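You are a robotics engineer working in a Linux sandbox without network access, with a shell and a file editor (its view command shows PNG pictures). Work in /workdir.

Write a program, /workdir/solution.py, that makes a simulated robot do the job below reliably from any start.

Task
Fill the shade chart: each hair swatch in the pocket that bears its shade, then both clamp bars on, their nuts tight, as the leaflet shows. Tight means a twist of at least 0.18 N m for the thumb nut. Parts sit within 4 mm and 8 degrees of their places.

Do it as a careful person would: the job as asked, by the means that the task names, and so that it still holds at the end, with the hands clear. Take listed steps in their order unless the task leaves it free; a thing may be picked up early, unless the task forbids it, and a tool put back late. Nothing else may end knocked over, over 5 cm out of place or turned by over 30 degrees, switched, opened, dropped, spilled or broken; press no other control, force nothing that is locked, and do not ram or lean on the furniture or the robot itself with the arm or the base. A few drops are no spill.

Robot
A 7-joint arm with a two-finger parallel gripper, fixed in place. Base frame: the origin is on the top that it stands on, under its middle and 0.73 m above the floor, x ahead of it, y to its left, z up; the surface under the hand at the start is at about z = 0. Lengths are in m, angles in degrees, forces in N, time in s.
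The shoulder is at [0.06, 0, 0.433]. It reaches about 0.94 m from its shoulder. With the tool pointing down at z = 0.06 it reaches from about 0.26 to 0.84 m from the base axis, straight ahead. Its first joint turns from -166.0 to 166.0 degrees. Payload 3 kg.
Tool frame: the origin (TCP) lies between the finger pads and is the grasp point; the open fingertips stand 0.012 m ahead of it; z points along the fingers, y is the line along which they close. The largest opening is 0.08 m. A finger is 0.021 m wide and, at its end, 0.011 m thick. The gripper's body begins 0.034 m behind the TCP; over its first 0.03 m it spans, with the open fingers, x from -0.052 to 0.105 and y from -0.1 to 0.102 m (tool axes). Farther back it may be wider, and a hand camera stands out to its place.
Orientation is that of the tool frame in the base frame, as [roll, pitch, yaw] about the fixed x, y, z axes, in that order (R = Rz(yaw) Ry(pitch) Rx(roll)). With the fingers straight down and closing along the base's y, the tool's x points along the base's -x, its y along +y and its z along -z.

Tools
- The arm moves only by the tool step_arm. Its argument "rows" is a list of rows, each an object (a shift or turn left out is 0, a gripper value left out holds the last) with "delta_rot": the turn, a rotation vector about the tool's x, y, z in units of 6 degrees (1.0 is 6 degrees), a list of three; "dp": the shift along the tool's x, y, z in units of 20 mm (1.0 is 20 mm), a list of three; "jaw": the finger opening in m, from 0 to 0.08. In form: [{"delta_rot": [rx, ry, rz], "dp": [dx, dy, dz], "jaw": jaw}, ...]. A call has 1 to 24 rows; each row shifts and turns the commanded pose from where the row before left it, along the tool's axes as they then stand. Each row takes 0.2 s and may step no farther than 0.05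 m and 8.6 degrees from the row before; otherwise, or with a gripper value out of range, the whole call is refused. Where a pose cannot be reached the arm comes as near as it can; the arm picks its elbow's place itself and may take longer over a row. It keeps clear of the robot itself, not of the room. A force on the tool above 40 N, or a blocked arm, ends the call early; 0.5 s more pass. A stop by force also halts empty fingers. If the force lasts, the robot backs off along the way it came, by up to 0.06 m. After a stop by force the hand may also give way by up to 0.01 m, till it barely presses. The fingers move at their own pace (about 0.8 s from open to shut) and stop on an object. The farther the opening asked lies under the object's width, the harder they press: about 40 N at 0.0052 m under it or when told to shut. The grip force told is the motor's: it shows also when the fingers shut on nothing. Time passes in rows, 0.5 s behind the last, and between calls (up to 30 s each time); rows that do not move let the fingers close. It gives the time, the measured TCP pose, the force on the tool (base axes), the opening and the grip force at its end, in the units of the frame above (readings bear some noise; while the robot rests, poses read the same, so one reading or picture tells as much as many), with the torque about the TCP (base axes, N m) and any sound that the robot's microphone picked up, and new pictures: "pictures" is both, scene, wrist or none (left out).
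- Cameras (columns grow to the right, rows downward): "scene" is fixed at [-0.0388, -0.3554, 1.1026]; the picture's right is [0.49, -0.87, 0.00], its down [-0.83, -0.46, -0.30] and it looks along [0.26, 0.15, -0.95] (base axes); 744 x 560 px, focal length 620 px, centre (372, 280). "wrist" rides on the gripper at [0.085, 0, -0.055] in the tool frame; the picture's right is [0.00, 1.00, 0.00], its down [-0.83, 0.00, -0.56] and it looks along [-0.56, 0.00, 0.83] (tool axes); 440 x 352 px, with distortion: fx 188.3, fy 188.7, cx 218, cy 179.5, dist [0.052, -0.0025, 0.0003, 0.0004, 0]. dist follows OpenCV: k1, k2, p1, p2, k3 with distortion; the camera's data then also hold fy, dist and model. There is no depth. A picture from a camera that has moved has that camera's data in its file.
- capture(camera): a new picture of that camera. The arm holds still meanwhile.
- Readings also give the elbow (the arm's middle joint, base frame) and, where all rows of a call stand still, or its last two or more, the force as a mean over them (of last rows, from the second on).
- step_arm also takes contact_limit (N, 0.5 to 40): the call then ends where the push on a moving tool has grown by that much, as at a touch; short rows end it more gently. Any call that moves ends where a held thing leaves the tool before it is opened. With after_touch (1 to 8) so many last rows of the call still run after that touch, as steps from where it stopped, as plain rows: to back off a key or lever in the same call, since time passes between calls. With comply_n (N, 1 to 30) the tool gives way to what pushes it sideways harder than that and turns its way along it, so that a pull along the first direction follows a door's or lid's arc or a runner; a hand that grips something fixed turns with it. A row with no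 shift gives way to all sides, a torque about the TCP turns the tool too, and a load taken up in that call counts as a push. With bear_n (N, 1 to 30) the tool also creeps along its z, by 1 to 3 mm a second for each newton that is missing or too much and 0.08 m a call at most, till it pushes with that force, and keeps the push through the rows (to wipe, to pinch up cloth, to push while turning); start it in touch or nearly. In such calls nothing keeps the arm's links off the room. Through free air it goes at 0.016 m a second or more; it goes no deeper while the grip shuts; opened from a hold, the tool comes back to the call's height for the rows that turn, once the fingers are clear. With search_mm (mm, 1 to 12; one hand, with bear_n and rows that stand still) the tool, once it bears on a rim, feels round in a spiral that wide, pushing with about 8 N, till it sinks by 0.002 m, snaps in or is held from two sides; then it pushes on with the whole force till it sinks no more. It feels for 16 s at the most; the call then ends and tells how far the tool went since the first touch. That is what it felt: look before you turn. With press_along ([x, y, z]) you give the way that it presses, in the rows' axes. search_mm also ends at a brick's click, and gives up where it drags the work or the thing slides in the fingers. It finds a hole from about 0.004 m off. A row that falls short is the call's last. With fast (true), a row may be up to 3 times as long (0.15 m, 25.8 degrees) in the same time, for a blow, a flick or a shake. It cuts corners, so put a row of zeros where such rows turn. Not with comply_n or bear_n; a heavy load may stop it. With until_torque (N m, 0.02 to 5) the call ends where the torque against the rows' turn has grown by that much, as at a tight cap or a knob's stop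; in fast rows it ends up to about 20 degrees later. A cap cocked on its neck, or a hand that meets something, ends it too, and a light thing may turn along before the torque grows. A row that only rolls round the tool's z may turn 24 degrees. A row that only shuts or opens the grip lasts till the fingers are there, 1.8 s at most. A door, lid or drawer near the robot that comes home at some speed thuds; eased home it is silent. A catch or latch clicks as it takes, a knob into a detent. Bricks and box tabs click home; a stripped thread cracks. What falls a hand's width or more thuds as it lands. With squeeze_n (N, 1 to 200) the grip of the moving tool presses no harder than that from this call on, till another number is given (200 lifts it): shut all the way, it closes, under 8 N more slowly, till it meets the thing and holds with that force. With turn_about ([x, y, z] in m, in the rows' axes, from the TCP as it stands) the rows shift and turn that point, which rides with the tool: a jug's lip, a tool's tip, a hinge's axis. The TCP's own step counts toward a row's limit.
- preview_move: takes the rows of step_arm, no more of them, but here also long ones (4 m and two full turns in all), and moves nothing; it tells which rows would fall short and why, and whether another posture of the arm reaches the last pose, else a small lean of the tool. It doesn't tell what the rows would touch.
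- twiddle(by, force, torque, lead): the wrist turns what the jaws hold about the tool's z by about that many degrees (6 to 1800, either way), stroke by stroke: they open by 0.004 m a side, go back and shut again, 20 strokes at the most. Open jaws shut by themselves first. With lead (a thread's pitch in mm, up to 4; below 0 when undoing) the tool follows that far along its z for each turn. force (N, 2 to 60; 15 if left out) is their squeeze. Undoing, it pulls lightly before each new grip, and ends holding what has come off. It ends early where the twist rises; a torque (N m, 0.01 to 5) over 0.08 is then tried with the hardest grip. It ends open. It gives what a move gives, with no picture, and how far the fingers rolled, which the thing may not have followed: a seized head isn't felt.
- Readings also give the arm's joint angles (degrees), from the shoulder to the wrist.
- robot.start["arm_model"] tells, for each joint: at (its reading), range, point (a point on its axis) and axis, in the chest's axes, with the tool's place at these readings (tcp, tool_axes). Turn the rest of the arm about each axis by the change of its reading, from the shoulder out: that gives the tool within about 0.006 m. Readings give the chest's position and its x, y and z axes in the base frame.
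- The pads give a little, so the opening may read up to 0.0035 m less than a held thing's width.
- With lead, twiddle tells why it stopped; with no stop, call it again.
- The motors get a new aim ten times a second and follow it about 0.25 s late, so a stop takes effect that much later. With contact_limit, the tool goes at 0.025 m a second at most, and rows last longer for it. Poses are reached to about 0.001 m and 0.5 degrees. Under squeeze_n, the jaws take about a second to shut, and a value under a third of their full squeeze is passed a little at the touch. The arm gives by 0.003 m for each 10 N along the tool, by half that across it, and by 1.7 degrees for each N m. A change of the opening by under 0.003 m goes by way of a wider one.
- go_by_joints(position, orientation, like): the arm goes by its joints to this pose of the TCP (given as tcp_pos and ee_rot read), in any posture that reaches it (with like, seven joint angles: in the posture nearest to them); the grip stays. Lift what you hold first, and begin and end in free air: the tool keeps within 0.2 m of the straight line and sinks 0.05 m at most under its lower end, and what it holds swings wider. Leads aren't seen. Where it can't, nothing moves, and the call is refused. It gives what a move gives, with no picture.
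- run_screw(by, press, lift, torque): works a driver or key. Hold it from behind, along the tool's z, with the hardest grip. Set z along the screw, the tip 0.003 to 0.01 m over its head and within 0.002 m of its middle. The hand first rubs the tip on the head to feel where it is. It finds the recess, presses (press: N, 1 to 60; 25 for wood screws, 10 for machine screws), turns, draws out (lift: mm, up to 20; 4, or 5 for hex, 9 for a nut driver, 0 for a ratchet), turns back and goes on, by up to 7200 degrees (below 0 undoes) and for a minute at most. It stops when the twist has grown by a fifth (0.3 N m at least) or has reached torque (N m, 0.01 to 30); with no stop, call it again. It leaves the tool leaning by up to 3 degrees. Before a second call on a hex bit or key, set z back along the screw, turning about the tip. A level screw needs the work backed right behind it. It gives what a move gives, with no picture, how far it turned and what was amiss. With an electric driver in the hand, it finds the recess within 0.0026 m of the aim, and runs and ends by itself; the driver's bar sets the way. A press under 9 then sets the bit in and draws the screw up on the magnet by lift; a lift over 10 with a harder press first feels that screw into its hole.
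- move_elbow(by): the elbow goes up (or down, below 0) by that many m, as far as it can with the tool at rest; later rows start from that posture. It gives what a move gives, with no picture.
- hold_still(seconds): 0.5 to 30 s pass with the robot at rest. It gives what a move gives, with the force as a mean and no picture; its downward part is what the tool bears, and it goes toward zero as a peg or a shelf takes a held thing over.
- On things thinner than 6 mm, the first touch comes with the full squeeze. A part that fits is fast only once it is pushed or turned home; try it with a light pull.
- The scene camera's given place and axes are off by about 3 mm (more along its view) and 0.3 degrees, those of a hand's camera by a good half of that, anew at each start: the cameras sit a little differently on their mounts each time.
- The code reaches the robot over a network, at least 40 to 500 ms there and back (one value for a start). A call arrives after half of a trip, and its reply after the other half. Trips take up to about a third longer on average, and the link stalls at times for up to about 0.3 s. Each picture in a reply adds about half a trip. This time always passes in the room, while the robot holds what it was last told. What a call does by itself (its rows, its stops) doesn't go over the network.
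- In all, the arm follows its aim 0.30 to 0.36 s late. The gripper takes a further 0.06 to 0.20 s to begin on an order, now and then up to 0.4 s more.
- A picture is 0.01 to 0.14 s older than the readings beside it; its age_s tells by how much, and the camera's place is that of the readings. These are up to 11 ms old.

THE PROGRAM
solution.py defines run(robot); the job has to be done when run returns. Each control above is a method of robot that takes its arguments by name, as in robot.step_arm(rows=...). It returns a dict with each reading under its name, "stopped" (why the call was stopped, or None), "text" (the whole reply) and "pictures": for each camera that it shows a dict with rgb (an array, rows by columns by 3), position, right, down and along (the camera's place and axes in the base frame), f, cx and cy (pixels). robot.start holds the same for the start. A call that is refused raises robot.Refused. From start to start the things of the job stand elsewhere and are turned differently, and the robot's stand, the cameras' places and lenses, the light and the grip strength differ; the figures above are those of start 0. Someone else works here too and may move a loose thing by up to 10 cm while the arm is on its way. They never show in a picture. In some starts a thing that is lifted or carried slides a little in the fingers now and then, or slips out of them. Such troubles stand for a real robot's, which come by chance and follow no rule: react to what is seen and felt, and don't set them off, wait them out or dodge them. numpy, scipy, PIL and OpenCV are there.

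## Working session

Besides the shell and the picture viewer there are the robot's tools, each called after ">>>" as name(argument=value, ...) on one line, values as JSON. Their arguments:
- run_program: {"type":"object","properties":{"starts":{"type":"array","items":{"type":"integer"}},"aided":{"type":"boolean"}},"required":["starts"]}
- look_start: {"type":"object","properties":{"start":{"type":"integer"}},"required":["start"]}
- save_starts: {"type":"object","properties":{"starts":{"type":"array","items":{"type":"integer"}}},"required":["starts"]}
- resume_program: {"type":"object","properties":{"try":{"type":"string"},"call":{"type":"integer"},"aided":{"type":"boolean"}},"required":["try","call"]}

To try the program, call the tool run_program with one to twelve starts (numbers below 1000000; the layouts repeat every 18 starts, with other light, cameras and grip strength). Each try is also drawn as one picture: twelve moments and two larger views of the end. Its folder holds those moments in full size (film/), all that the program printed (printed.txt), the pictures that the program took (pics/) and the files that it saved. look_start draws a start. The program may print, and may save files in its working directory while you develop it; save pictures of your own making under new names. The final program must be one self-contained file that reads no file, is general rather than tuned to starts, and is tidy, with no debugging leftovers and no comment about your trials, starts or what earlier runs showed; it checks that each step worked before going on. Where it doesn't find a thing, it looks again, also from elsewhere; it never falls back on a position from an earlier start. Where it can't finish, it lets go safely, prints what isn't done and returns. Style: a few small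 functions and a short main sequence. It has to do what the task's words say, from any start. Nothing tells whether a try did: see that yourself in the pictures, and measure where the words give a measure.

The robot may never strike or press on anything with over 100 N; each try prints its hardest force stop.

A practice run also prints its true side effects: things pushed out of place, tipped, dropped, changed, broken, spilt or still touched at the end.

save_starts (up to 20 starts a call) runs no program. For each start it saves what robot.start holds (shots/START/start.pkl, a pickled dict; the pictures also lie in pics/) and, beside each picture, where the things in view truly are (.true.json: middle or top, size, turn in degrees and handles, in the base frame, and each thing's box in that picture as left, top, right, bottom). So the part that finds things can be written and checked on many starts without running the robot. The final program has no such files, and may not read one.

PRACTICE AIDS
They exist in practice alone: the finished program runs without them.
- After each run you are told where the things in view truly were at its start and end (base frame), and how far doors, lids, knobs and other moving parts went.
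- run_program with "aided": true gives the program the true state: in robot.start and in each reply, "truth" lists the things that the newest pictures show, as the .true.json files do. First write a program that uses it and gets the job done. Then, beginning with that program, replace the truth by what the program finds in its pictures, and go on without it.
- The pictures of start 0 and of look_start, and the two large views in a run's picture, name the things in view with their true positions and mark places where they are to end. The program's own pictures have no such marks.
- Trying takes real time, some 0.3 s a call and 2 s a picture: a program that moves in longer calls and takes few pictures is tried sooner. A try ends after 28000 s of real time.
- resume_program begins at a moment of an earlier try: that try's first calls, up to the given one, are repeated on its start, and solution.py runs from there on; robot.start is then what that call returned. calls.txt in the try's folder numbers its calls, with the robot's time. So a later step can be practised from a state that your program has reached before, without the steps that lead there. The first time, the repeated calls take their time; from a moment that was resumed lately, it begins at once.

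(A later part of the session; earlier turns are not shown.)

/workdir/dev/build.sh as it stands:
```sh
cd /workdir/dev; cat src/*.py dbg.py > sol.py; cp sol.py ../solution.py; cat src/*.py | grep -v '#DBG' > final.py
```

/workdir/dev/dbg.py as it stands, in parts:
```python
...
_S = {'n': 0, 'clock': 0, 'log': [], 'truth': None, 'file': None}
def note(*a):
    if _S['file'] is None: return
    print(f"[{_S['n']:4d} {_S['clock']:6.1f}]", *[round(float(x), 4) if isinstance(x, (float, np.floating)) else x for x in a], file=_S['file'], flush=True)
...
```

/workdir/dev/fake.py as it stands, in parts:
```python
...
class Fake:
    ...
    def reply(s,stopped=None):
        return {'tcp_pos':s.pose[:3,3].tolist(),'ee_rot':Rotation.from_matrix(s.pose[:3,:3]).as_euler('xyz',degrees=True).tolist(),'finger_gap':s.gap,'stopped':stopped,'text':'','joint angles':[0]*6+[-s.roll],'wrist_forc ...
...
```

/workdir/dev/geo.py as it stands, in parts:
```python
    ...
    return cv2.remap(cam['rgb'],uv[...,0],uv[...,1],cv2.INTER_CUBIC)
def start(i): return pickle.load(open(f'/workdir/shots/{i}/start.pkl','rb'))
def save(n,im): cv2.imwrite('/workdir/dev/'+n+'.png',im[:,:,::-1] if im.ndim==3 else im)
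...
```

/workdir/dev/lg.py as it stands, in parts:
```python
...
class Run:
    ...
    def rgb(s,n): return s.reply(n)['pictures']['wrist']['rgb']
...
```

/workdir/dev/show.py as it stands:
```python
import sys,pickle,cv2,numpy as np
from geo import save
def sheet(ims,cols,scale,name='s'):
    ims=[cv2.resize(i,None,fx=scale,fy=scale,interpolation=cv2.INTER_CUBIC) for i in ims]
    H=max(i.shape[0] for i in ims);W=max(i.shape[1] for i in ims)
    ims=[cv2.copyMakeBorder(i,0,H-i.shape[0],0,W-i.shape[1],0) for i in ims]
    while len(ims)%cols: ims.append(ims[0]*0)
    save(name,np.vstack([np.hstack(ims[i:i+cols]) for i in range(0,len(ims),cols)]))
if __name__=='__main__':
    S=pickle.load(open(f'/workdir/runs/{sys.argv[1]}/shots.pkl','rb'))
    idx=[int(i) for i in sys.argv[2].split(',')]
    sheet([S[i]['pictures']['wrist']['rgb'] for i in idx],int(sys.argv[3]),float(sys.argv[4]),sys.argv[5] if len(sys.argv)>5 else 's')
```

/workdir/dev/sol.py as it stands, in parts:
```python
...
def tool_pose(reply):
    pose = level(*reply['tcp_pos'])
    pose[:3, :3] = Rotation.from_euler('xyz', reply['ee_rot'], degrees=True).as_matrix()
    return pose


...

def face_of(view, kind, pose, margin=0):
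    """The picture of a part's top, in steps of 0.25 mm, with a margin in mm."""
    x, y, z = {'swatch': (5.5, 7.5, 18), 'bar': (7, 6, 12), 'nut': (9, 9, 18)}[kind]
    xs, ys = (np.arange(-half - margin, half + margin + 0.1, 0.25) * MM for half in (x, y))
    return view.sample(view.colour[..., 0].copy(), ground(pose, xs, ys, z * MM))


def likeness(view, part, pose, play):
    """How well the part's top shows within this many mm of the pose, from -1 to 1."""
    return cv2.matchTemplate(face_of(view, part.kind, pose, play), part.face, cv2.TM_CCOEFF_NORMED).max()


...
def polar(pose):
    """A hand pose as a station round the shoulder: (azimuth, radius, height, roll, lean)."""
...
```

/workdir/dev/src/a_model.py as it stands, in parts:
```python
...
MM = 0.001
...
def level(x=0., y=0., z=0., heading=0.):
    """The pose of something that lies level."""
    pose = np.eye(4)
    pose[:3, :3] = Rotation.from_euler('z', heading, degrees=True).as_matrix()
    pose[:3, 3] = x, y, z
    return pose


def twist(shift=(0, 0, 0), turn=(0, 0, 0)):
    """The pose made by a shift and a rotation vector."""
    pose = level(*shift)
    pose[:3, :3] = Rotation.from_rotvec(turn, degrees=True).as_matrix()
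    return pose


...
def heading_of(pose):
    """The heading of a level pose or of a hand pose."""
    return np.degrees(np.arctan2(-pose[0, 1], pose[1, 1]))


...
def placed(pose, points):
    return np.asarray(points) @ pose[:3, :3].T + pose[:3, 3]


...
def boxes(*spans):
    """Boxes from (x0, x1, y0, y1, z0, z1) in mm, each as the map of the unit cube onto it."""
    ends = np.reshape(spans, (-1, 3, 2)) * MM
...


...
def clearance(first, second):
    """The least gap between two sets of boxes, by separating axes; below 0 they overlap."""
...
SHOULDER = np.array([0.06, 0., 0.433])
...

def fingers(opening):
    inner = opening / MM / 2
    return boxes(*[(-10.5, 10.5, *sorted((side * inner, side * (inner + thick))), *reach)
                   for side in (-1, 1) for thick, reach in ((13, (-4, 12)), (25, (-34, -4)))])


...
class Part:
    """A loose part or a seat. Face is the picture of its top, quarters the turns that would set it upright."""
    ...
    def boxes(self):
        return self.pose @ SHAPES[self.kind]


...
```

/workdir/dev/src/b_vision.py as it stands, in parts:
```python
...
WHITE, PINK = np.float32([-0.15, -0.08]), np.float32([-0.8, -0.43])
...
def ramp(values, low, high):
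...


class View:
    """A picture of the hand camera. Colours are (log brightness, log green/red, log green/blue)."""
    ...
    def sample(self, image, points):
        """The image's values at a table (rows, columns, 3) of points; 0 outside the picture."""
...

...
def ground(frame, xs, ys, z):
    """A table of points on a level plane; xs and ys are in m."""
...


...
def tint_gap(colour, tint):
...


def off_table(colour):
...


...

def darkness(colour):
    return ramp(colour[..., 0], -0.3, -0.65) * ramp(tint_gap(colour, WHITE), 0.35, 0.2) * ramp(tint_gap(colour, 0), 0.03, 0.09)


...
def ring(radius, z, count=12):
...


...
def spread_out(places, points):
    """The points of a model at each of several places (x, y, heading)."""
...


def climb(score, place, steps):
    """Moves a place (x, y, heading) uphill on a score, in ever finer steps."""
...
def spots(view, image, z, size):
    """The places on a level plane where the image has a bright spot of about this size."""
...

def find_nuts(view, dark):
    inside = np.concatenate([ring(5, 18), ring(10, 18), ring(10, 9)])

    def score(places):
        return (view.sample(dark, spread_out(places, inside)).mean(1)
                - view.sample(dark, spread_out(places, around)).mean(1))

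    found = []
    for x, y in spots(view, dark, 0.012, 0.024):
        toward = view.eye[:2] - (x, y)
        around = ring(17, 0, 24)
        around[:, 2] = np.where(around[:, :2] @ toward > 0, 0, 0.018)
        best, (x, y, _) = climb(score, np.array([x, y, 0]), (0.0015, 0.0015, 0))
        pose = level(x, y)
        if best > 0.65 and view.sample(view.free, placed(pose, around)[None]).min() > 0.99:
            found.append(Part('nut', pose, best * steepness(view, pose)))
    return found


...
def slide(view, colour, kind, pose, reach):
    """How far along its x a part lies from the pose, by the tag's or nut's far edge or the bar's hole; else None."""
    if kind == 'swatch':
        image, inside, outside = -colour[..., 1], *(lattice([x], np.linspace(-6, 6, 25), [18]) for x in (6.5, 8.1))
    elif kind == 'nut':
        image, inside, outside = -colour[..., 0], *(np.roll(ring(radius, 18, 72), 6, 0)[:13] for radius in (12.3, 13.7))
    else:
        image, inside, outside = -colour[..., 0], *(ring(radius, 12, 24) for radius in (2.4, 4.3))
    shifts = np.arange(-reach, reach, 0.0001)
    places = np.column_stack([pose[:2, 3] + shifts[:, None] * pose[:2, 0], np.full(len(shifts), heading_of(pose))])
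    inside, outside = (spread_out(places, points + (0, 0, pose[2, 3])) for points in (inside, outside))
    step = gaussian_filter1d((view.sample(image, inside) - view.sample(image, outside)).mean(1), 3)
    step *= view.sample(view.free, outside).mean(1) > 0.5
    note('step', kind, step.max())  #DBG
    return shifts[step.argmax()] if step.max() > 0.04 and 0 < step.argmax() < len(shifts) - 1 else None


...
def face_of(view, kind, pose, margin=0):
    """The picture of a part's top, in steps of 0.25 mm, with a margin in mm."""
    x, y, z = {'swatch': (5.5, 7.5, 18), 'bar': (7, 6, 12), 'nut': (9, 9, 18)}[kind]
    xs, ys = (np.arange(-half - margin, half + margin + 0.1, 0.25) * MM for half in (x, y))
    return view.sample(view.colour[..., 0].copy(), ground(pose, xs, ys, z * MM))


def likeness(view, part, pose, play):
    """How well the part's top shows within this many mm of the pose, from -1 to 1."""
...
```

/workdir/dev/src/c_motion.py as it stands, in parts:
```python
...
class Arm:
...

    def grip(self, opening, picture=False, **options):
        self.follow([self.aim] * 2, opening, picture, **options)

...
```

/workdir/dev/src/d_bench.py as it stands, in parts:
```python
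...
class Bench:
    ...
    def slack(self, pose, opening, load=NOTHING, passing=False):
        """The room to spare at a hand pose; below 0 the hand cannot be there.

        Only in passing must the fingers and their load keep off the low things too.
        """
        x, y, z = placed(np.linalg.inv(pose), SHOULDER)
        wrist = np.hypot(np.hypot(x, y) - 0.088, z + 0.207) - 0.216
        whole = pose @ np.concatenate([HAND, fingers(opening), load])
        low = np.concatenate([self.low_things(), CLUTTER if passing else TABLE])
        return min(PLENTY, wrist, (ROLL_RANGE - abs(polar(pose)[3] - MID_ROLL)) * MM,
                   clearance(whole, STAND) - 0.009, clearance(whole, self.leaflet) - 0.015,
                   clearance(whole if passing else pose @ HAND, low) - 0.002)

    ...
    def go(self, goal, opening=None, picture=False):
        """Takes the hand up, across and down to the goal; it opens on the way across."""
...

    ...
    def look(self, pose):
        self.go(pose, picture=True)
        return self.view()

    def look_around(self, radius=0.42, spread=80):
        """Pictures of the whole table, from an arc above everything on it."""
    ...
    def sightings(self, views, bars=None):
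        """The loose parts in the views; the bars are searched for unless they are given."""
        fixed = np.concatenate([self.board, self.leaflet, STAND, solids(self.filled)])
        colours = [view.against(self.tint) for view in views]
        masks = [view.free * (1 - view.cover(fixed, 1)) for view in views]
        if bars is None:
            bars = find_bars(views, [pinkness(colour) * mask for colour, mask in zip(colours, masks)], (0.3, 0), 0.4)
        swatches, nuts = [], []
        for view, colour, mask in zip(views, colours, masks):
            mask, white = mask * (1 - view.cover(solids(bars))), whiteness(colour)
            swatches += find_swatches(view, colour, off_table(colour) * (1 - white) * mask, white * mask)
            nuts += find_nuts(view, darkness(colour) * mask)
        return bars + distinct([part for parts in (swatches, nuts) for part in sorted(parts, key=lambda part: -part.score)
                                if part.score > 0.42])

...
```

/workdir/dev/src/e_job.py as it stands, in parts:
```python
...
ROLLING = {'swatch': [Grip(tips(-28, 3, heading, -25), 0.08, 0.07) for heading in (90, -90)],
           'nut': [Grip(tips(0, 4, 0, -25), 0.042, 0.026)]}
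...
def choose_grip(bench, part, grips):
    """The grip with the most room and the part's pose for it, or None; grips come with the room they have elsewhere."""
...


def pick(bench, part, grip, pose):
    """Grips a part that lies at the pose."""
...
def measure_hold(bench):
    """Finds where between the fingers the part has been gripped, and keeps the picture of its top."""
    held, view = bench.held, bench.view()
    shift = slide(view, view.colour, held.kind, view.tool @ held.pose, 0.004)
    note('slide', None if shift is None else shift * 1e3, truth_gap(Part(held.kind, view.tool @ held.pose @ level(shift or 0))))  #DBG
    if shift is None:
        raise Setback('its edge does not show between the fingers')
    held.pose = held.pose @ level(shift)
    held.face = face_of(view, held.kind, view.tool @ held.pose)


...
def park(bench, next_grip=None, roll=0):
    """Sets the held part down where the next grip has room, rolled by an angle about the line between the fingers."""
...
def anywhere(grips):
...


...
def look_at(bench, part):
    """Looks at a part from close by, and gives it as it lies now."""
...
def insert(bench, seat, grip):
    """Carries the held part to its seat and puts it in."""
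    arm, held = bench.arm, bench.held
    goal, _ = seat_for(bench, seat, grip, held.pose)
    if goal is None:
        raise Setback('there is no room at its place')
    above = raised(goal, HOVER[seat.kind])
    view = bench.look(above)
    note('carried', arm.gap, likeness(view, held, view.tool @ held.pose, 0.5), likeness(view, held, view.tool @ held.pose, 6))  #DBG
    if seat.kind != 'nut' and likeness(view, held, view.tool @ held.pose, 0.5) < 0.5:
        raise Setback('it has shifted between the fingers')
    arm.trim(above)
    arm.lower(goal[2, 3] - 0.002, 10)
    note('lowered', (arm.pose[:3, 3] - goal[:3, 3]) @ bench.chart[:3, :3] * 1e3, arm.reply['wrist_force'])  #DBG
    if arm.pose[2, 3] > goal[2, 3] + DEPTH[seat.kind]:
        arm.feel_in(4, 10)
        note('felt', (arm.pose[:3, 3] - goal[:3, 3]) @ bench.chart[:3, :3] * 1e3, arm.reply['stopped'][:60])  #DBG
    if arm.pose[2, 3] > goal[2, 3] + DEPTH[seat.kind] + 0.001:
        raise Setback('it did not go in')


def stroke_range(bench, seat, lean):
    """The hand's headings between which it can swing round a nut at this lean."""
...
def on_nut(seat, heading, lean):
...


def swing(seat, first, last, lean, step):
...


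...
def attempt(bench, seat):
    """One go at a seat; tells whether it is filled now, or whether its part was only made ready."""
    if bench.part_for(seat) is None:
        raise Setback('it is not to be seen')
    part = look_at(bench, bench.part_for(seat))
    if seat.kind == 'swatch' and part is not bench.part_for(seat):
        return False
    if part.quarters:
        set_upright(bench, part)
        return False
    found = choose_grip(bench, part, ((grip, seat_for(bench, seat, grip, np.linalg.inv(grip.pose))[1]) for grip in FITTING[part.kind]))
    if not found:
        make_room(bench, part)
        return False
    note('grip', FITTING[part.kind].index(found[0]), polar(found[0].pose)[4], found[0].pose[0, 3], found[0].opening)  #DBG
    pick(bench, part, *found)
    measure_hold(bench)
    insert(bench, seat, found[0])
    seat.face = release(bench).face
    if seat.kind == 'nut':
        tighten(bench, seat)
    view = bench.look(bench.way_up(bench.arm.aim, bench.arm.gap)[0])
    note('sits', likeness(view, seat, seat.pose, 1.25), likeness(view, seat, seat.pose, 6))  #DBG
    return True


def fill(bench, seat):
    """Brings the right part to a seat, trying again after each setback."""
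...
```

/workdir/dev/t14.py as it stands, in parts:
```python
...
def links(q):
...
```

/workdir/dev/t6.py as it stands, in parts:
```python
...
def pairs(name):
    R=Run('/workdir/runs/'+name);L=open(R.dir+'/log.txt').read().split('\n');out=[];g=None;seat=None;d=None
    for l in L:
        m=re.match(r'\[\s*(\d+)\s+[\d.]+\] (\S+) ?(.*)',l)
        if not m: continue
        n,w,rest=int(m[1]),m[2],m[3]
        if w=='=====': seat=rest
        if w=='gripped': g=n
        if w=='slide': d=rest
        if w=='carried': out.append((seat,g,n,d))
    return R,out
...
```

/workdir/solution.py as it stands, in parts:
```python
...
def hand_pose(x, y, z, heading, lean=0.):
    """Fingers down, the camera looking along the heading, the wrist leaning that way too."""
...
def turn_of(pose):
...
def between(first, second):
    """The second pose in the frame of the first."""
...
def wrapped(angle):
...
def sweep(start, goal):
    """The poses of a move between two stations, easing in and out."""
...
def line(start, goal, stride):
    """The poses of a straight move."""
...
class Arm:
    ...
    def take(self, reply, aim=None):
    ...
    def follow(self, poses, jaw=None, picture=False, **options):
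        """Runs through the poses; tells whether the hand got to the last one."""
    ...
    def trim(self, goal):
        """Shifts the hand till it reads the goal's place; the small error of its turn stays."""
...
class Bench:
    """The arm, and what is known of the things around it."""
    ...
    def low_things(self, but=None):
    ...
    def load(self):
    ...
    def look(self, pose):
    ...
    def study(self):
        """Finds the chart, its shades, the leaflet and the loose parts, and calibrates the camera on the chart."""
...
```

```bash
cd /workdir/dev; python - <<'E'
from lg import *
A=Run('017_start0');B=Run('017_start8');C=Run('017_start3')
ims=[A.rgb(32),A.rgb(46),B.rgb(33),C.rgb(49),A.rgb(34),A.rgb(48),B.rgb(35),C.rgb(51)]
sheet([i[:,130:310] for i in ims],4,2,'s1')
for R,ns in ((A,(32,34,46,48)),(B,(33,35)),(C,(49,51))):
    for n in ns: print(n,R.by[n][3]['tcp_pos'],R.by[n][3]['ft_torque'],[(t['centre'],t['yaw'],t['tilt']) for t in R.by[n][3]['truth'] if 'bar' in t['name']])
E
```

```text
32 [0.4391, 0.1022, 0.0146] [-0.01, -0.14, 0.01] [([0.35, 0.107, 0.006], -3.0, 0), ([0.279, -0.31, 0.006], -10.0, 0)]
34 [0.3439, -0.1912, 0.0752] [-0.05, 0.01, 0.01] [([0.36, -0.104, 0.066], -100.0, 0), ([0.279, -0.31, 0.006], -10.0, 0)]
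46 [0.3374, -0.32, 0.017] [0.0, -0.01, -0.01] [([0.1, -0.398, 0.006], -54.0, 0), ([0.28, -0.309, 0.006], -10.0, 0)]
48 [0.3468, -0.1597, 0.0785] [-0.04, 0.06, 0.01] [([0.1, -0.398, 0.006], -54.0, 0), ([0.357, -0.102, 0.068], -100.0, 0)]
33 [0.3692, -0.2565, 0.0162] [0.02, 0.07, -0.02] [([0.358, 0.19, 0.006], -10.0, 0), ([0.279, -0.239, 0.006], -11.0, 0)]
35 [0.3791, 0.0564, 0.0773] [0.09, -0.03, 0.03] [([0.358, 0.19, 0.006], -10.0, 0), ([0.362, -0.034, 0.067], 80.0, 0)]
49 [0.2943, 0.1245, 0.0182] [0.01, 0.02, -0.05] [([0.263, 0.125, 0.006], -1.0, 0), ([0.359, -0.103, 0.035], -100.0, 0)]
51 [0.2625, -0.0532, 0.0794] [0.01, -0.01, 0.02] [([0.257, -0.084, 0.067], 80.0, 0), ([0.359, -0.103, 0.035], -100.0, 0)]
```

View /workdir/dev/s1.png

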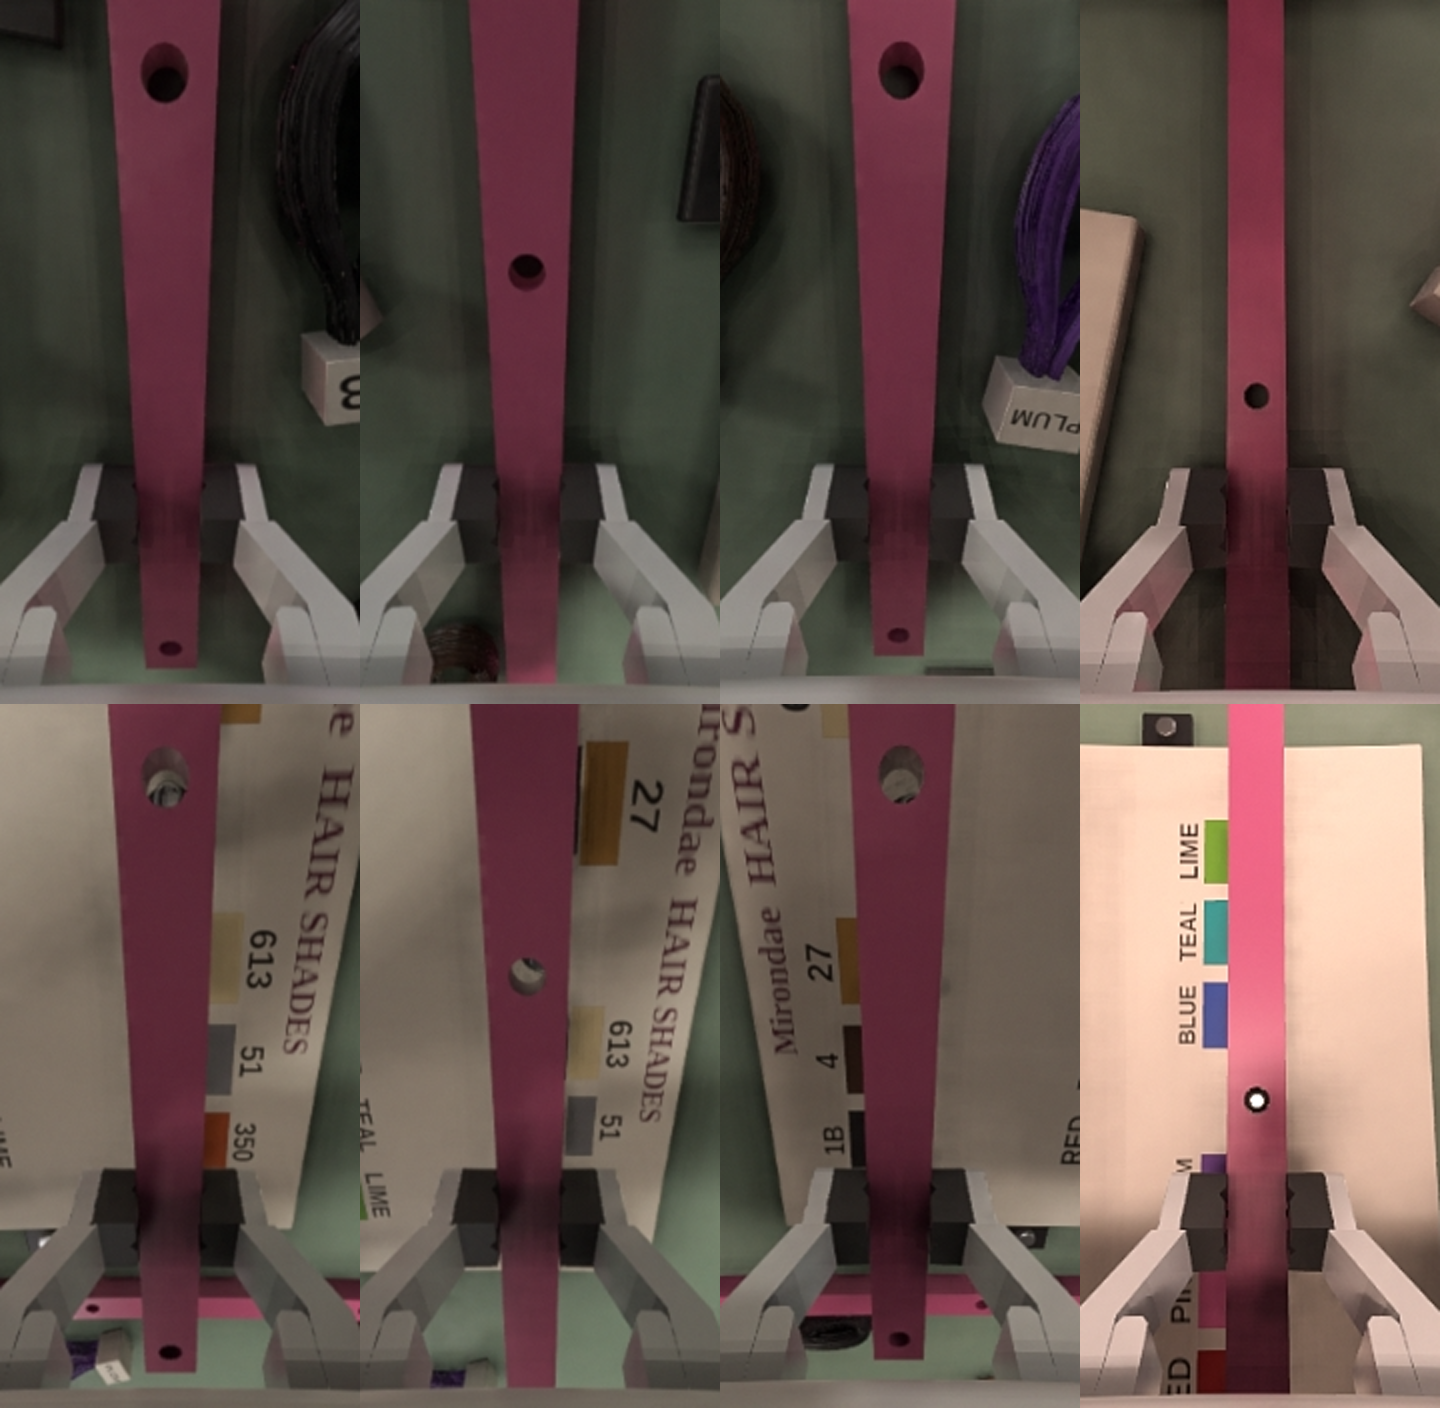

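```bash
cd /workdir/dev; python - <<'E'
from lg import *
from sol import *
import glob
R=Run('017_start0')
for n,nm,k,r in R.log:
    if 'joint angles' in r and (n in R.files and n>85 and n<200 or 120<n<160 and n%5==0): print(n,polar(tool_pose(r)).round(2),np.round(r['joint angles']))
for d in sorted(glob.glob('/workdir/runs/01[57]_*')):
    R=Run(d);J=np.array([r['joint angles'] for n,nm,k,r in R.log if 'joint angles' in r]);print(d[14:],J.min(0).round(),J.max(0).round())
print(R.by[161][3]['text'] if 0 else Run('017_start0').by[161][3]['text'])
E
```

```text
87 [-6.41  0.21  0.09 86.18 40.2 ] [-17.  26.  23. 163. -84.  49.  12.]
89 [21.07  0.53  0.1  -0.07 30.1 ] [-11.  53.  36. 101. -30.  69.  19.]
91 [21.2   0.49  0.12 -0.2  -0.  ] [-19.  35.  33. 133. -48.  25.  34.]
93 [79.97  0.42  0.31  0.23 25.2 ] [ -2.  23.  85. 131. -20.  74.  17.]
95 [48.02  0.42  0.31  0.24 24.9 ] [-34.  20.  84. 132. -18.  73.  15.]
97 [15.97  0.42  0.31 -0.05 25.  ] [-64.  16.  82. 132. -14.  72.  12.]
99 [-16.17   0.42   0.31   0.21  25.  ] [-90.  10.  75. 132.  -9.  71.   8.]
101 [-47.83   0.42   0.31  -0.22  24.8 ] [-108.    5.   61.  132.   -4.   70.    4.]
103 [-79.85   0.42   0.31   0.09  25.  ] [-120.    4.   40.  132.   -2.   70.    2.]
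106 [21.15  0.53  0.1  -0.15 30.1 ] [-118.  -59.  134.  100.   40.   74.  -25.]
108 [21.19  0.49  0.12  0.01  0.  ] [-107.  -41.  135.  132.   61.   32.  -42.]
114 [20.91  0.48  0.02 39.09 20.  ] [-112.  -59.  142.  119.   43.   38.  -60.]
116 [-19.02   0.32   0.08  -6.18  20.1 ] [-131.  -48.  128.  146.   68.   49.  -41.]
125 [-18.93   0.32   0.06  90.33  -0.1 ] [-115.  -62.  126.  152.  109.   49. -156.]
130 [-18.83   0.32   0.06 -90.17  -0.  ] [-134.  -46.  139.  150.  104.   29.   18.]
135 [-19.     0.32   0.06  90.     0.  ] [-115.  -62.  126.  152.  109.   48. -156.]
140 [-18.91   0.32   0.06 -89.98  -0.2 ] [-133.  -46.  138.  150.  104.   29.   18.]
145 [-18.98   0.32   0.06  90.38   0.1 ] [-114.  -63.  126.  152.  109.   50. -155.]
150 [-19.04   0.32   0.06  90.24  -0.  ] [-114.  -63.  126.  152.  109.   50. -155.]
155 [-18.75   0.32   0.06  90.55  -0.1 ] [-114.  -63.  126.  152.  109.   50. -156.]
160 [-18.89   0.32   0.08   0.79  -0.2 ] [-120.  -50.  127.  154.  102.   38.  -67.]
171 [-79.47   0.42   0.31   0.11  24.9 ] [-151.   10.   72.  131.   -9.   71.    8.]
173 [-47.59   0.42   0.31   0.34  25.  ] [-122.   12.   76.  132.  -11.   71.    9.]
175 [-15.73   0.42   0.31   0.59  25.  ] [-96.  18.  82. 131. -16.  73.  13.]
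177 [16.13  0.42  0.31  0.83 25.2 ] [-67.  20.  85. 132. -18.  74.  15.]
179 [48.73  0.42  0.31 -0.13 24.9 ] [-36.  22.  86. 132. -20.  74.  17.]
181 [80.88  0.41  0.31 -0.3  24.8 ] [ -4.  23.  87. 132. -21.  74.  18.]
184 [-57.7    0.59   0.1   -1.5   14.9 ] [-82.  49.  26. 101. -26.  52.  17.]
190 [-57.6    0.55   0.02  -1.53  20.  ] [-80.  57.  23. 102. -28.  48.  18.]
192 [-24.24   0.21   0.08  -0.4   20.2 ] [-66.  26.  23. 165. -57.  19.  40.]
015_start0 [-88. -10. -40. 127. -86.   1. -73.] [ 40.  41.  79. 168.  47.  72.  20.]
015_start1 [ -76.  -11.  -67.   87. -158.  -29. -111.] [ 60.  61.  32. 170.  76.  71.  47.]
015_start16 [ -45.   -9.  -71.  102.  -81.  -15. -145.] [ 74.  54.  41. 167.  54.  71.  80.]
015_start8 [ -92.   -4.  -32.   87. -162.  -20.  -97.] [ 34.  63.  79. 172.  18.  72. 102.]
017_start0 [-151.  -63.  -40.  100. -107.  -11. -158.] [ 40.  57. 142. 168. 109.  74.  68.]
017_start16 [ -40.   -9.  -79.   92.  -71.  -30. -100.] [ 89.  56.  47. 169.  85.  72.  52.]
017_start3 [-56. -19. -44.  78. -88. -16. -86.] [ 46.  65.  34. 172.  51.  71.  59.]
017_start8 [ -72.   -4.  -31.  102. -110.  -22.  -81.] [ 40.  56.  61. 172.  32.  71.  78.]
would fall short: row 13, 14, 15, 16 (row 13: joint 1, 2 at its end (1 is at the shoulder); short by 0.016 m and 1.0 degrees; another posture of the arm reaches the last pose)
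```

```bash
cd /workdir/dev; cat > x8.py <<'E'
def run(robot):
    bench = Bench(robot); arm = bench.arm
    def st(w): print(w, arm.reply['clock'], polar(arm.pose).round(4), np.round(arm.reply['joint angles']), arm.reply['elbow'], arm.reply['stopped'])
    for station in ((80,.42,.31,0,25),(0,.42,.31,0,25),(-80,.42,.31,0,25),(-60,.32,.12,0,15),(40,.32,.12,60,15),(20,.26,.14,0,20),(-50,.5,.12,-60,20)):
        arm.follow(sweep(polar(arm.aim), np.array(station,float))); st('at')
        aim = arm.aim
        r = robot.move_elbow(by=0.1); arm.take(r, aim); st('  up')
        arm.follow([aim]*2); print('   ', (arm.pose[:3,3]-aim[:3,3])*1e3, turn_of(between(aim, arm.pose)))
    print(r['text'][:200])
E
cat src/*.py x8.py dbg.py > ../solution.py
```

```text
(no output)
```

>>> run_program(starts=[0])

```text
start 0: the program ran to its end; ended at 48 s after 21 calls; force stops 0; side effects: none; picture: runs/018_start0/film.png
truly, at the start (base frame, m): black hair swatch middle [0.376, 0.142, 0.009], turned -85.0 degrees; brown hair swatch middle [0.427, -0.365, 0.009], turned -110.0 degrees; gold hair swatch middle [0.24, 0.251, 0.009], turned -122.0 degrees; cream hair swatch middle [0.117, -0.306, 0.009], turned -91.0 degrees; grey hair swatch middle [0.285, -0.54, 0.009], turned -79.0 degrees; orange hair swatch middle [0.4, 0.227, 0.009], turned -93.0 degrees; red hair swatch middle [0.064, -0.451, 0.009], turned -108.0 degrees; purple hair swatch middle [0.253, -0.359, 0.009], turned -81.0 degrees; blue hair swatch middle [0.437, 0.305, 0.009], turned -97.0 degrees; green hair swatch middle [0.2, -0.418, 0.009], turned -119.0 degrees; clamp bar middle [0.35, 0.107, 0.006], turned -3.0 degrees; clamp bar middle [0.279, -0.31, 0.006], turned -10.0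 degrees; thumb nut middle [0.5, 0.17, 0.009], turned -96.0 degrees; thumb nut middle [0.353, -0.465, 0.009], turned -70.0 degrees; leaflet middle [0.593, -0.145, 0.133], turned -100.0 degrees
truly, at the end (base frame, m): black hair swatch middle [0.376, 0.142, 0.009], turned -85.0 degrees; brown hair swatch middle [0.427, -0.365, 0.009], turned -110.0 degrees; cream hair swatch middle [0.117, -0.306, 0.009], turned -91.0 degrees; grey hair swatch middle [0.285, -0.54, 0.009], turned -79.0 degrees; red hair swatch middle [0.064, -0.451, 0.009], turned -108.0 degrees; pink hair swatch middle [0.184, 0.129, 0.009], turned -81.0 degrees; purple hair swatch middle [0.253, -0.359, 0.009], turned -81.0 degrees; green hair swatch middle [0.2, -0.418, 0.009], turned -119.0 degrees; clamp bar middle [0.35, 0.107, 0.006], turned -3.0 degrees; clamp bar middle [0.279, -0.31, 0.006], turned -10.0 degrees; thumb nut middle [0.353, -0.465, 0.009], turned -70.0 degrees; leaflet middle [0.593, -0.145, 0.133], turned -100.0 degrees
at 4.1 [79.96  0.42  0.31 -0.04 24.8 ] [ 40.   3.  40. 132.  -2.  70.   2.] [0.0868, 0.093, 0.7433] None
  up 5.3 [79.9   0.42  0.31 -0.08 24.8 ] [ 40.   3.  40. 132.  -2.  70.   2.] [0.0868, 0.093, 0.7433] None
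    [ 1.01  1.26 -0.22] [-0.24 -0.2   0.09]
at 11.1 [ 0.03  0.42  0.31  0.09 25.1 ] [ -0.   2.   0. 132.   0.  70.  -0.] [0.1555, 0.0002, 0.7425] None
  up 12.4 [ 0.08  0.42  0.31  0.08 25.1 ] [ -0.   2.   0. 132.   0.  70.  -0.] [0.1555, 0.0002, 0.7425] None
    [-0.87  0.59 -0.73] [-0.02  0.1  -0.18]
at 18.2 [-80.01   0.42   0.31   0.23  25.  ] [-40.   3. -40. 132.   2.  70.  -2.] [0.0878, -0.0923, 0.744] None
  up 19.5 [-79.97   0.42   0.31   0.29  25.  ] [-40.   3. -40. 132.   2.  70.  -2.] [0.0878, -0.0923, 0.744] None
    [0.12 0.7  0.27] [-0.03 -0.   -0.37]
at 23.7 [-59.9    0.32   0.12  -0.1   15.2 ] [-33.  17. -21. 157.  20.  23. -14.] [0.1817, -0.116, 0.7134] None
  up 25.0 [-59.91   0.32   0.12  -0.09  15.2 ] [-33.  17. -21. 157.  20.  23. -14.] [0.1817, -0.116, 0.7134] None
    [ 0.7  -0.18  0.36] [-0.   0.2  0. ]
at 31.8 [40.06  0.32  0.12 59.91 15.2 ] [ 34.  16.   3. 158. -48.  19. -15.] [0.1913, 0.0952, 0.7142] None
  up 33.1 [40.03  0.32  0.12 59.85 15.1 ] [ 34.  16.   3. 158. -48.  19. -15.] [0.193, 0.0952, 0.7142] None
    [-0.2   0.03  0.42] [-0.13  0.1   0.09]
at 37.8 [20.04  0.26  0.14 -0.14 19.9 ] [ 17.   7.   3. 166.  -1.  26.   1.] [0.1746, 0.039, 0.7353] None
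  up 39.1 [20.07  0.26  0.14 -0.07 19.9 ] [ 17.   7.   3. 166.  -1.  26.   1.] [0.1753, 0.0379, 0.739] None
    [-1.01 -0.03 -0.25] [-0.  -0.1 -0. ]
at 45.3 [-49.99   0.5    0.12 -60.24  20.  ] [-29.  34. -23. 124.  45.  45.  22.] [0.2533, -0.1442, 0.6495] None
  up 46.8 [-49.96   0.5    0.12 -60.17  20.  ] [-38.  32. -15. 125.  39.  42.  26.] [0.234, -0.1635, 0.6578] None
    [-0.31  0.8  -0.39] [ 0.13 -0.    0.18]
clock: 46.8
tcp_pos: [0.3811, -0.3821, 0.1196]
ee_rot: [-179.8, -20.0, 69.8]
wrist_force: [0.2, 0.0, 0.8]
ft_torque: [0.03, 0.01, 0.0]
finger_gap: 0.0799
gripper_force: 0.1
joint angles: [-37.8, 32.4,
```

```bash
cd /workdir/dev; python - <<'E'
import re
def sub(f,a,b,n=1):
    s=open('src/'+f).read(); assert s.count(a)>=1,(f,a); open('src/'+f,'w').write(s.replace(a,b) if n==0 else s.replace(a,b,n))
sub('a_model.py','''def fingers(opening):''','''def forearm(pose):
    """The box round the forearm, which bulges to the left, when the hand is at this pose and the elbow is up."""
    back = placed(pose, (0, 0, -0.207))
    x, y, z = back - SHOULDER
    slope = np.arccos(min((np.linalg.norm([x, y, z]) - 0.04) / 0.72, 1)) - np.arctan2(z, np.hypot(x, y))
    frame = level(*back, np.degrees(np.arctan2(y, x))) @ twist(turn=(0, np.degrees(slope), 0))
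    side = np.cross(frame[:3, 0], pose[:3, 2])
    toward = np.cross(side, pose[:3, 2]) / (np.linalg.norm(side) + 1e-9)
    return level(*0.088 * toward) @ frame @ boxes((-260, 55, -75, 150, -60, 60))


def fingers(opening):''')
sub('b_vision.py','''def darkness(colour):
    return ramp(colour[..., 0], -0.3, -0.65) * ramp(tint_gap(colour, WHITE), 0.35, 0.2) * ramp(tint_gap(colour, 0), 0.03, 0.09)''','''def greyness(colour):
    return ramp(colour[..., 0], 0.35, 0) * ramp(tint_gap(colour, WHITE), 0.25, 0.12) * off_table(colour)''')
sub('b_vision.py','''def find_nuts(view, dark):
    inside = np.concatenate([ring(5, 18), ring(10, 18), ring(10, 9)])

    def score(places):
        return (view.sample(dark, spread_out(places, inside)).mean(1)
                - view.sample(dark, spread_out(places, around)).mean(1))

    found = []
    for x, y in spots(view, dark, 0.012, 0.024):
        toward = view.eye[:2] - (x, y)
        around = ring(17, 0, 24)
        around[:, 2] = np.where(around[:, :2] @ toward > 0, 0, 0.018)
        best, (x, y, _) = climb(score, np.array([x, y, 0]), (0.0015, 0.0015, 0))
        pose = level(x, y)
        if best > 0.65''','''def find_nuts(view, grey):
    inside = np.concatenate([ring(5, 18), ring(10, 18), ring(11, 9)])

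    def score(places):
        return (view.sample(grey, spread_out(places, inside)).mean(1)
                - view.sample(grey, spread_out(places, around)).mean(1))

    found = []
    for x, y in spots(view, grey, 0.012, 0.024):
        toward = view.eye[:2] - (x, y)
        around = ring(15.5, 0, 24)
        around[:, 2] = np.where(around[:, :2] @ toward > 0, 0, 0.016)
        best, (x, y, _) = climb(score, np.array([x, y, 0]), (0.0015, 0.0015, 0))
        pose = level(x, y)
        if best > 0.6''')
sub('b_vision.py','for radius in (12.3, 13.7))','for radius in (11.1, 12.5))')
sub('b_vision.py','''    x, y, z = {'swatch': (5.5, 7.5, 18), 'bar': (7, 6, 12), 'nut': (9, 9, 18)}[kind]''','''    x, y, z, channel = {'swatch': (5.5, 7.5, 18, 0), 'bar': (7, 6, 12, 1), 'nut': (9, 9, 18, 0)}[kind]''')
sub('b_vision.py','view.sample(view.colour[..., 0].copy(), ground(pose, xs, ys, z * MM))','view.sample(view.colour[..., channel].copy(), ground(pose, xs, ys, z * MM))')
sub('d_bench.py','darkness(colour)','greyness(colour)')
sub('d_bench.py','''clearance(whole, self.leaflet) - 0.015,''','''clearance(whole, self.leaflet) - 0.015,
                   clearance(forearm(pose), self.leaflet),''')
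sub('d_bench.py','''        self.go(pose, picture=True)
        return self.view()''','''        self.go(pose, picture=True)
        view = self.view()
        self.arm.raise_elbow()
        return view''')
sub('c_motion.py','''    def grip(self, opening''','''    def raise_elbow(self):
        """Sets the elbow upright again if it has strayed to one side."""
        (x, y), (u, v) = (place[:2] - SHOULDER[:2] for place in (placed(self.pose, (0, 0, -0.207)), np.array(self.reply['elbow'])))
        if abs(x * v - y * u) > 0.05 * np.hypot(x, y):
            self.take(self.robot.move_elbow(by=0.15), self.aim)

    def grip(self, opening''')
E
sh build.sh; cat > t18.py <<'E'
from t14 import *
from t6 import pairs
import glob
ex=[]
for d in sorted(glob.glob('/workdir/runs/01[57]_*')):
    R=Run(d);L=R.bench['leaflet']
    for n,nm,k,r in R.log:
        if 'joint angles' not in r: continue
        pose=tool_pose(r)
        if polar(pose)[1]<.44: continue
        F5,F6,J=links(r['joint angles']);B=forearm(pose)[0]
        U=B.copy();U[:3,:3]/=np.linalg.norm(B[:3,:3],axis=0);U=U@level(.1025,-.0375)
        W=placed(np.linalg.inv(U),J[4][0]);z=U[:3,:3].T@J[4][1];y=U[:3,:3].T@J[5][1]
        ex.append([*W*1e3,*z,*y,clearance(F5@boxes((-55,55,-55,130,-264,52)),L)*1e3,clearance(B,L)*1e3])
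ex=np.array(ex);print(len(ex));print(np.percentile(ex,[0,5,50,95,100],axis=0));print(ex[ex[:,-2]<20][:,-2:].round().T)
for name in ('017_start0','017_start8','017_start3','017_start16'):
    R,P=pairs(name);m=R.bench['mount'];out=[]
    for seat,g,c,d in P:
        if 'bar' not in seat: continue
        v=View(R.reply(g),m);w=View(R.reply(c),m)
        best=max(((slide(v,v.colour,'bar',ly,.004),ly) for x in (0,30,60,90) for ly in [level(*v.tool[:2,3],0,heading_of(v.tool))@level(-x*MM)]),key=lambda t:-1 if t[0] is None else face_of(v,'bar',t[1]@level(t[0])).std())
        ly=best[1]@level(best[0]);p=Part('bar',between(v.tool,ly),face=face_of(v,'bar',ly))
        out.append([round(float(likeness(w,p,w.tool@p.pose@level(s*MM),.5)),2) for s in (0,1,-1,2,-2)])
    print(name,out)
E
python t18.py
```

```text
458
[[ -0.44 -63.25 -35.34   0.9   -0.43  -0.31  -0.42  -0.88  -0.86 -45.75 -54.48]
 [ -0.04 -50.2   -7.84   0.94  -0.17  -0.25  -0.27   0.8   -0.56  29.08  10.3 ]
 [  1.2  -10.81   0.69   0.97   0.07  -0.2   -0.09   0.98  -0.09 119.07 103.46]
 [  7.87  18.83   8.79   0.98   0.25  -0.09   0.2    1.     0.22 185.77 166.49]
 [ 13.57  59.14  25.55   0.99   0.41   0.22   0.44   1.     0.59 261.56 223.06]]
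[[ 14.   7.  10.   9.   9.   6.   6.  17.   2.   3.   2.  -1.  -1. -26. -27. -27. -36. -36. -44. -42. -43. -46. -46.]
 [  0.  -8.  -3.  -5.  -4.  -8.  -8.  25.  11.  12.  12.   8.   8. -49. -46. -46. -50. -50. -54. -51. -52. -54. -54.]]
017_start0 [[0.09, -0.02, 0.2, -0.17, 0.21], [-0.52, -0.32, -0.44, -0.15, -0.41], [0.09, 0.08, 0.06, 0.04, 0.08], [0.85, 0.86, 0.68, 0.8, 0.41]]
017_start8 [[0.2, 0.03, 0.34, -0.17, 0.36], [0.72, 0.61, 0.71, 0.32, 0.51], [0.88, 0.88, 0.78, 0.81, 0.59]]
017_start3 [[0.72, 0.71, 0.62, 0.6, 0.32], [0.88, 0.82, 0.84, 0.58, 0.64], [0.68, 0.68, 0.51, 0.63, 0.2]]
017_start16 [[0.08, 0.09, 0.12, 0.24, 0.12], [-0.46, -0.68, -0.22, -0.73, -0.02]]
```

```bash
cd /workdir/dev; python - <<'E'
s=open('src/b_vision.py').read()
i=s.index('def face_of');j=s.index('def likeness')
s=s[:i]+'''def face_of(view, kind, pose, margin=0):
    """The marks on a part's top, which are a tag's print or a bar's hole, in steps of 0.25 mm; the margin is in mm."""
    x, y, z = {'swatch': (5.5, 7.5, 18), 'bar': (7, 6, 12), 'nut': (9, 9, 18)}[kind]
    xs, ys = (np.arange(-half - margin, half + margin + 0.1, 0.25) * MM for half in (x, y))
    face = view.sample(view.colour, ground(pose, xs, ys, z * MM))
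    if kind == 'bar':
        return ramp(np.linalg.norm(face - np.median(face, axis=(0, 1)), axis=2), 0.05, 0.25)
    return face[..., 0].copy()


'''+s[j:]
open('src/b_vision.py','w').write(s.replace('\n\n\n\ndef face_of','\n\n\ndef face_of'))
E
sh build.sh; cat > t18.py <<'E'
from sol import *
from lg import Run
from t6 import pairs
from show import sheet
import re
ims=[]
for name in ('017_start0','017_start8','017_start3','017_start16'):
    R,P=pairs(name);m=R.bench['mount'];out=[];L=open(R.dir+'/log.txt').read().split('\n')
    for seat,g,c,d in P:
        if 'bar' not in seat: continue
        v=View(R.reply(g),m);w=View(R.reply(c),m)
        x=[float(l.split()[-2]) for l in L if ' grip ' in l and int(l[1:5])<g][-1]
        ly=level(*v.tool[:2,3],0,heading_of(v.tool))@level(-x+float(d.split()[0])*MM)
        p=Part('bar',between(v.tool,ly),face=face_of(v,'bar',ly))
        out.append([round(float(likeness(w,p,w.tool@p.pose@level(s*MM),.5)),2) for s in (0,1,-1,2,-2,3)])
        ims.append(np.vstack([p.face,face_of(w,'bar',w.tool@p.pose)])[...,None].repeat(3,2)*255)
    print(name,out)
sheet([i.astype(np.uint8) for i in ims],12,2,'s1')
E
python t18.py
```

```text
017_start0 [[0.96, 0.88, 0.9, 0.64, 0.61, 0.42], [0.97, 0.94, 0.91, 0.72, 0.69, 0.5], [0.3, 0.25, 0.24, 0.15, 0.17, 0.11], [0.99, 0.92, 0.94, 0.69, 0.72, 0.46]]
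017_start8 [[0.97, 0.9, 0.91, 0.68, 0.65, 0.46], [0.58, 0.57, 0.53, 0.47, 0.51, 0.28], [0.78, 0.7, 0.72, 0.46, 0.53, 0.26]]
017_start3 [[0.39, 0.37, 0.37, 0.26, 0.39, 0.21], [0.54, 0.47, 0.5, 0.28, 0.35, 0.1], [0.96, 0.87, 0.91, 0.64, 0.69, 0.41]]
017_start16 [[0.25, 0.17, 0.38, 0.08, 0.33, 0.05], [0.99, 0.9, 0.91, 0.66, 0.68, 0.43]]
```

View /workdir/dev/s1.png

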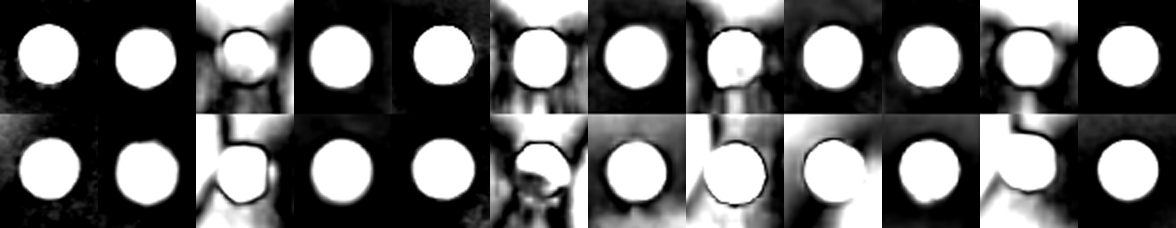

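```bash
cd /workdir/dev; python - <<'E'
import pickle
for i in (0,1,2,3,4,5,8,9,16): print(i,pickle.load(open(f'/workdir/shots/{i}/start.pkl','rb'))['tcp_pos'])
s=open('src/b_vision.py').read()
i=s.index('def face_of');j=s.index('def likeness')
s=s[:i]+'''def face_of(view, pose, margin=0):
    """The picture of the middle of a tag's or a nut's top, in steps of 0.25 mm, with a margin in mm."""
    xs, ys = (np.arange(-half - margin, half + margin + 0.1, 0.25) * MM for half in (5.5, 7.5))
    return view.sample(view.colour[..., 0].copy(), ground(pose, xs, ys, 0.018))


def likeness(view, face, pose, play):
    """How well a tag's print shows within this many mm of the pose, from -1 to 1."""
    return cv2.matchTemplate(face_of(view, pose, play), face, cv2.TM_CCOEFF_NORMED).max()
'''
open('src/b_vision.py','w').write(s)
s=open('src/e_job.py').read()
s=s.replace("face_of(view, held.kind, view.tool @ held.pose)","face_of(view, view.tool @ held.pose)").replace("likeness(view, held,","likeness(view, held.face,").replace("likeness(view, seat,","likeness(view, seat.face,").replace("seat.kind != 'nut' and likeness","seat.kind == 'swatch' and likeness")
open('src/e_job.py','w').write(s)
E
cat > x9.py <<'E'
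def tighten(bench, seat):
    arm = bench.arm
    lean, first, last = max(((lean, *stroke_range(bench, seat, lean)) for lean in (0, 10, 20, 30, 40)),
                            key=lambda stroke: stroke[1] - stroke[2] - 2 * stroke[0])
    note('range', lean, first, last)
    def state(what):
        r = arm.reply
        note(what, round(heading_of(arm.pose), 1), round(wrapped(heading_of(arm.pose) - heading_of(arm.aim)), 1), r['wrist_force'], r['ft_torque'], arm.gap, r['gripper_force'], (r['stopped'] or '')[:40])
    middle = (first + last) / 2
    arm.follow([arm.aim, *line(arm.aim, on_nut(seat, middle, lean), 0.003)], 0.036)
    arm.trim(on_nut(seat, middle, lean))
    arm.follow(swing(seat, middle, first, lean, 8))
    if 'far' in seat.name:
        for stroke in range(int(3600 / (first - last))):
            if not arm.follow([arm.aim, *swing(seat, first, last, lean, 8)], 0, squeeze_n=12, until_torque=0.13): break
            arm.follow([arm.aim, *swing(seat, last, first, lean, 20)], 0.035, fast=True)
        state('stopped')
        arm.follow([arm.aim, *swing(seat, middle + wrapped(heading_of(arm.aim) - middle), first, lean, 8)], 0.035)
        arm.grip(0, squeeze_n=MODE[0]); state('shut')
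        for k in range(1, 30):
            arm.follow([on_nut(seat, first - 3 * k, lean)]); state('step')
            if abs(arm.reply['ft_torque'][2]) > 0.62: break
    else:
        more = 0
        for stroke in range(int(2900 / (first - last))):
            arm.follow([arm.aim, *swing(seat, first, last, lean, 8)], 0, squeeze_n=MODE[1]); state('turned')
            more += abs(arm.reply['ft_torque'][2]) > 0.12
            if more:
                arm.follow([arm.aim] * 5); state('  rest')
            arm.follow([arm.aim, *swing(seat, last, first, lean, 20)], 0.035, fast=True)
            if more > 2: break
    arm.follow([arm.aim, *swing(seat, middle + wrapped(heading_of(arm.aim) - middle), middle, lean, 8)], 0.035)

MODE = []
def run(robot):
    bench = Bench(robot)
    bench.study()
    y = round(robot.start['tcp_pos'][1], 3)
    if y in (0.035, 0.098):
        MODE.extend((200, 14) if y == 0.035 else (20, 22))
        for seat in list(bench.empty)[12:]:
            note('=====', seat.name)
            fill(bench, seat)
        return
    for kind in ('swatch', 'nut'):
        part = max((p for p in bench.loose if p.kind == kind), key=lambda p: min(clearance(p.boxes(), bench.low_things(but=p)), .03) - abs(polar(p.pose @ hand_pose(0, 0, 0, 0))[1] - .42) * .1)
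        part = look_at(bench, part)
        grip, pose = choose_grip(bench, part, anywhere(ROLLING[kind]))
        for k in range(4):
            try:
                pick(bench, part, grip, pose)
                part = park(bench, grip, 80); pose = part.pose
                bench.look(pose @ hand_pose(0.04, 0, 0.1, 0, 15))
                note('rolled', k, pose[:2, 3], heading_of(pose), [(t['name'], t['centre'], t['yaw'], t['tilt']) for t in _S['truth'] if kind in t['name'] and np.linalg.norm(pose[:2, 3] - t['centre'][:2]) < .05])
            except Setback as e:
                note('SETBACK', e); bench.held = None; break
E
cat src/*.py x9.py dbg.py > ../solution.py
```

```text
0 [0.4838, 0.0354, 0.2683]
1 [0.48, -0.0706, 0.2847]
2 [0.3415, -0.3257, 0.3528]
3 [0.4485, 0.0982, 0.3494]
4 [0.518, -0.0552, 0.3134]
5 [0.5433, -0.0588, 0.2796]
8 [0.3875, -0.3293, 0.2758]
9 [0.331, -0.3353, 0.3568]
16 [0.4885, -0.1034, 0.3057]
```

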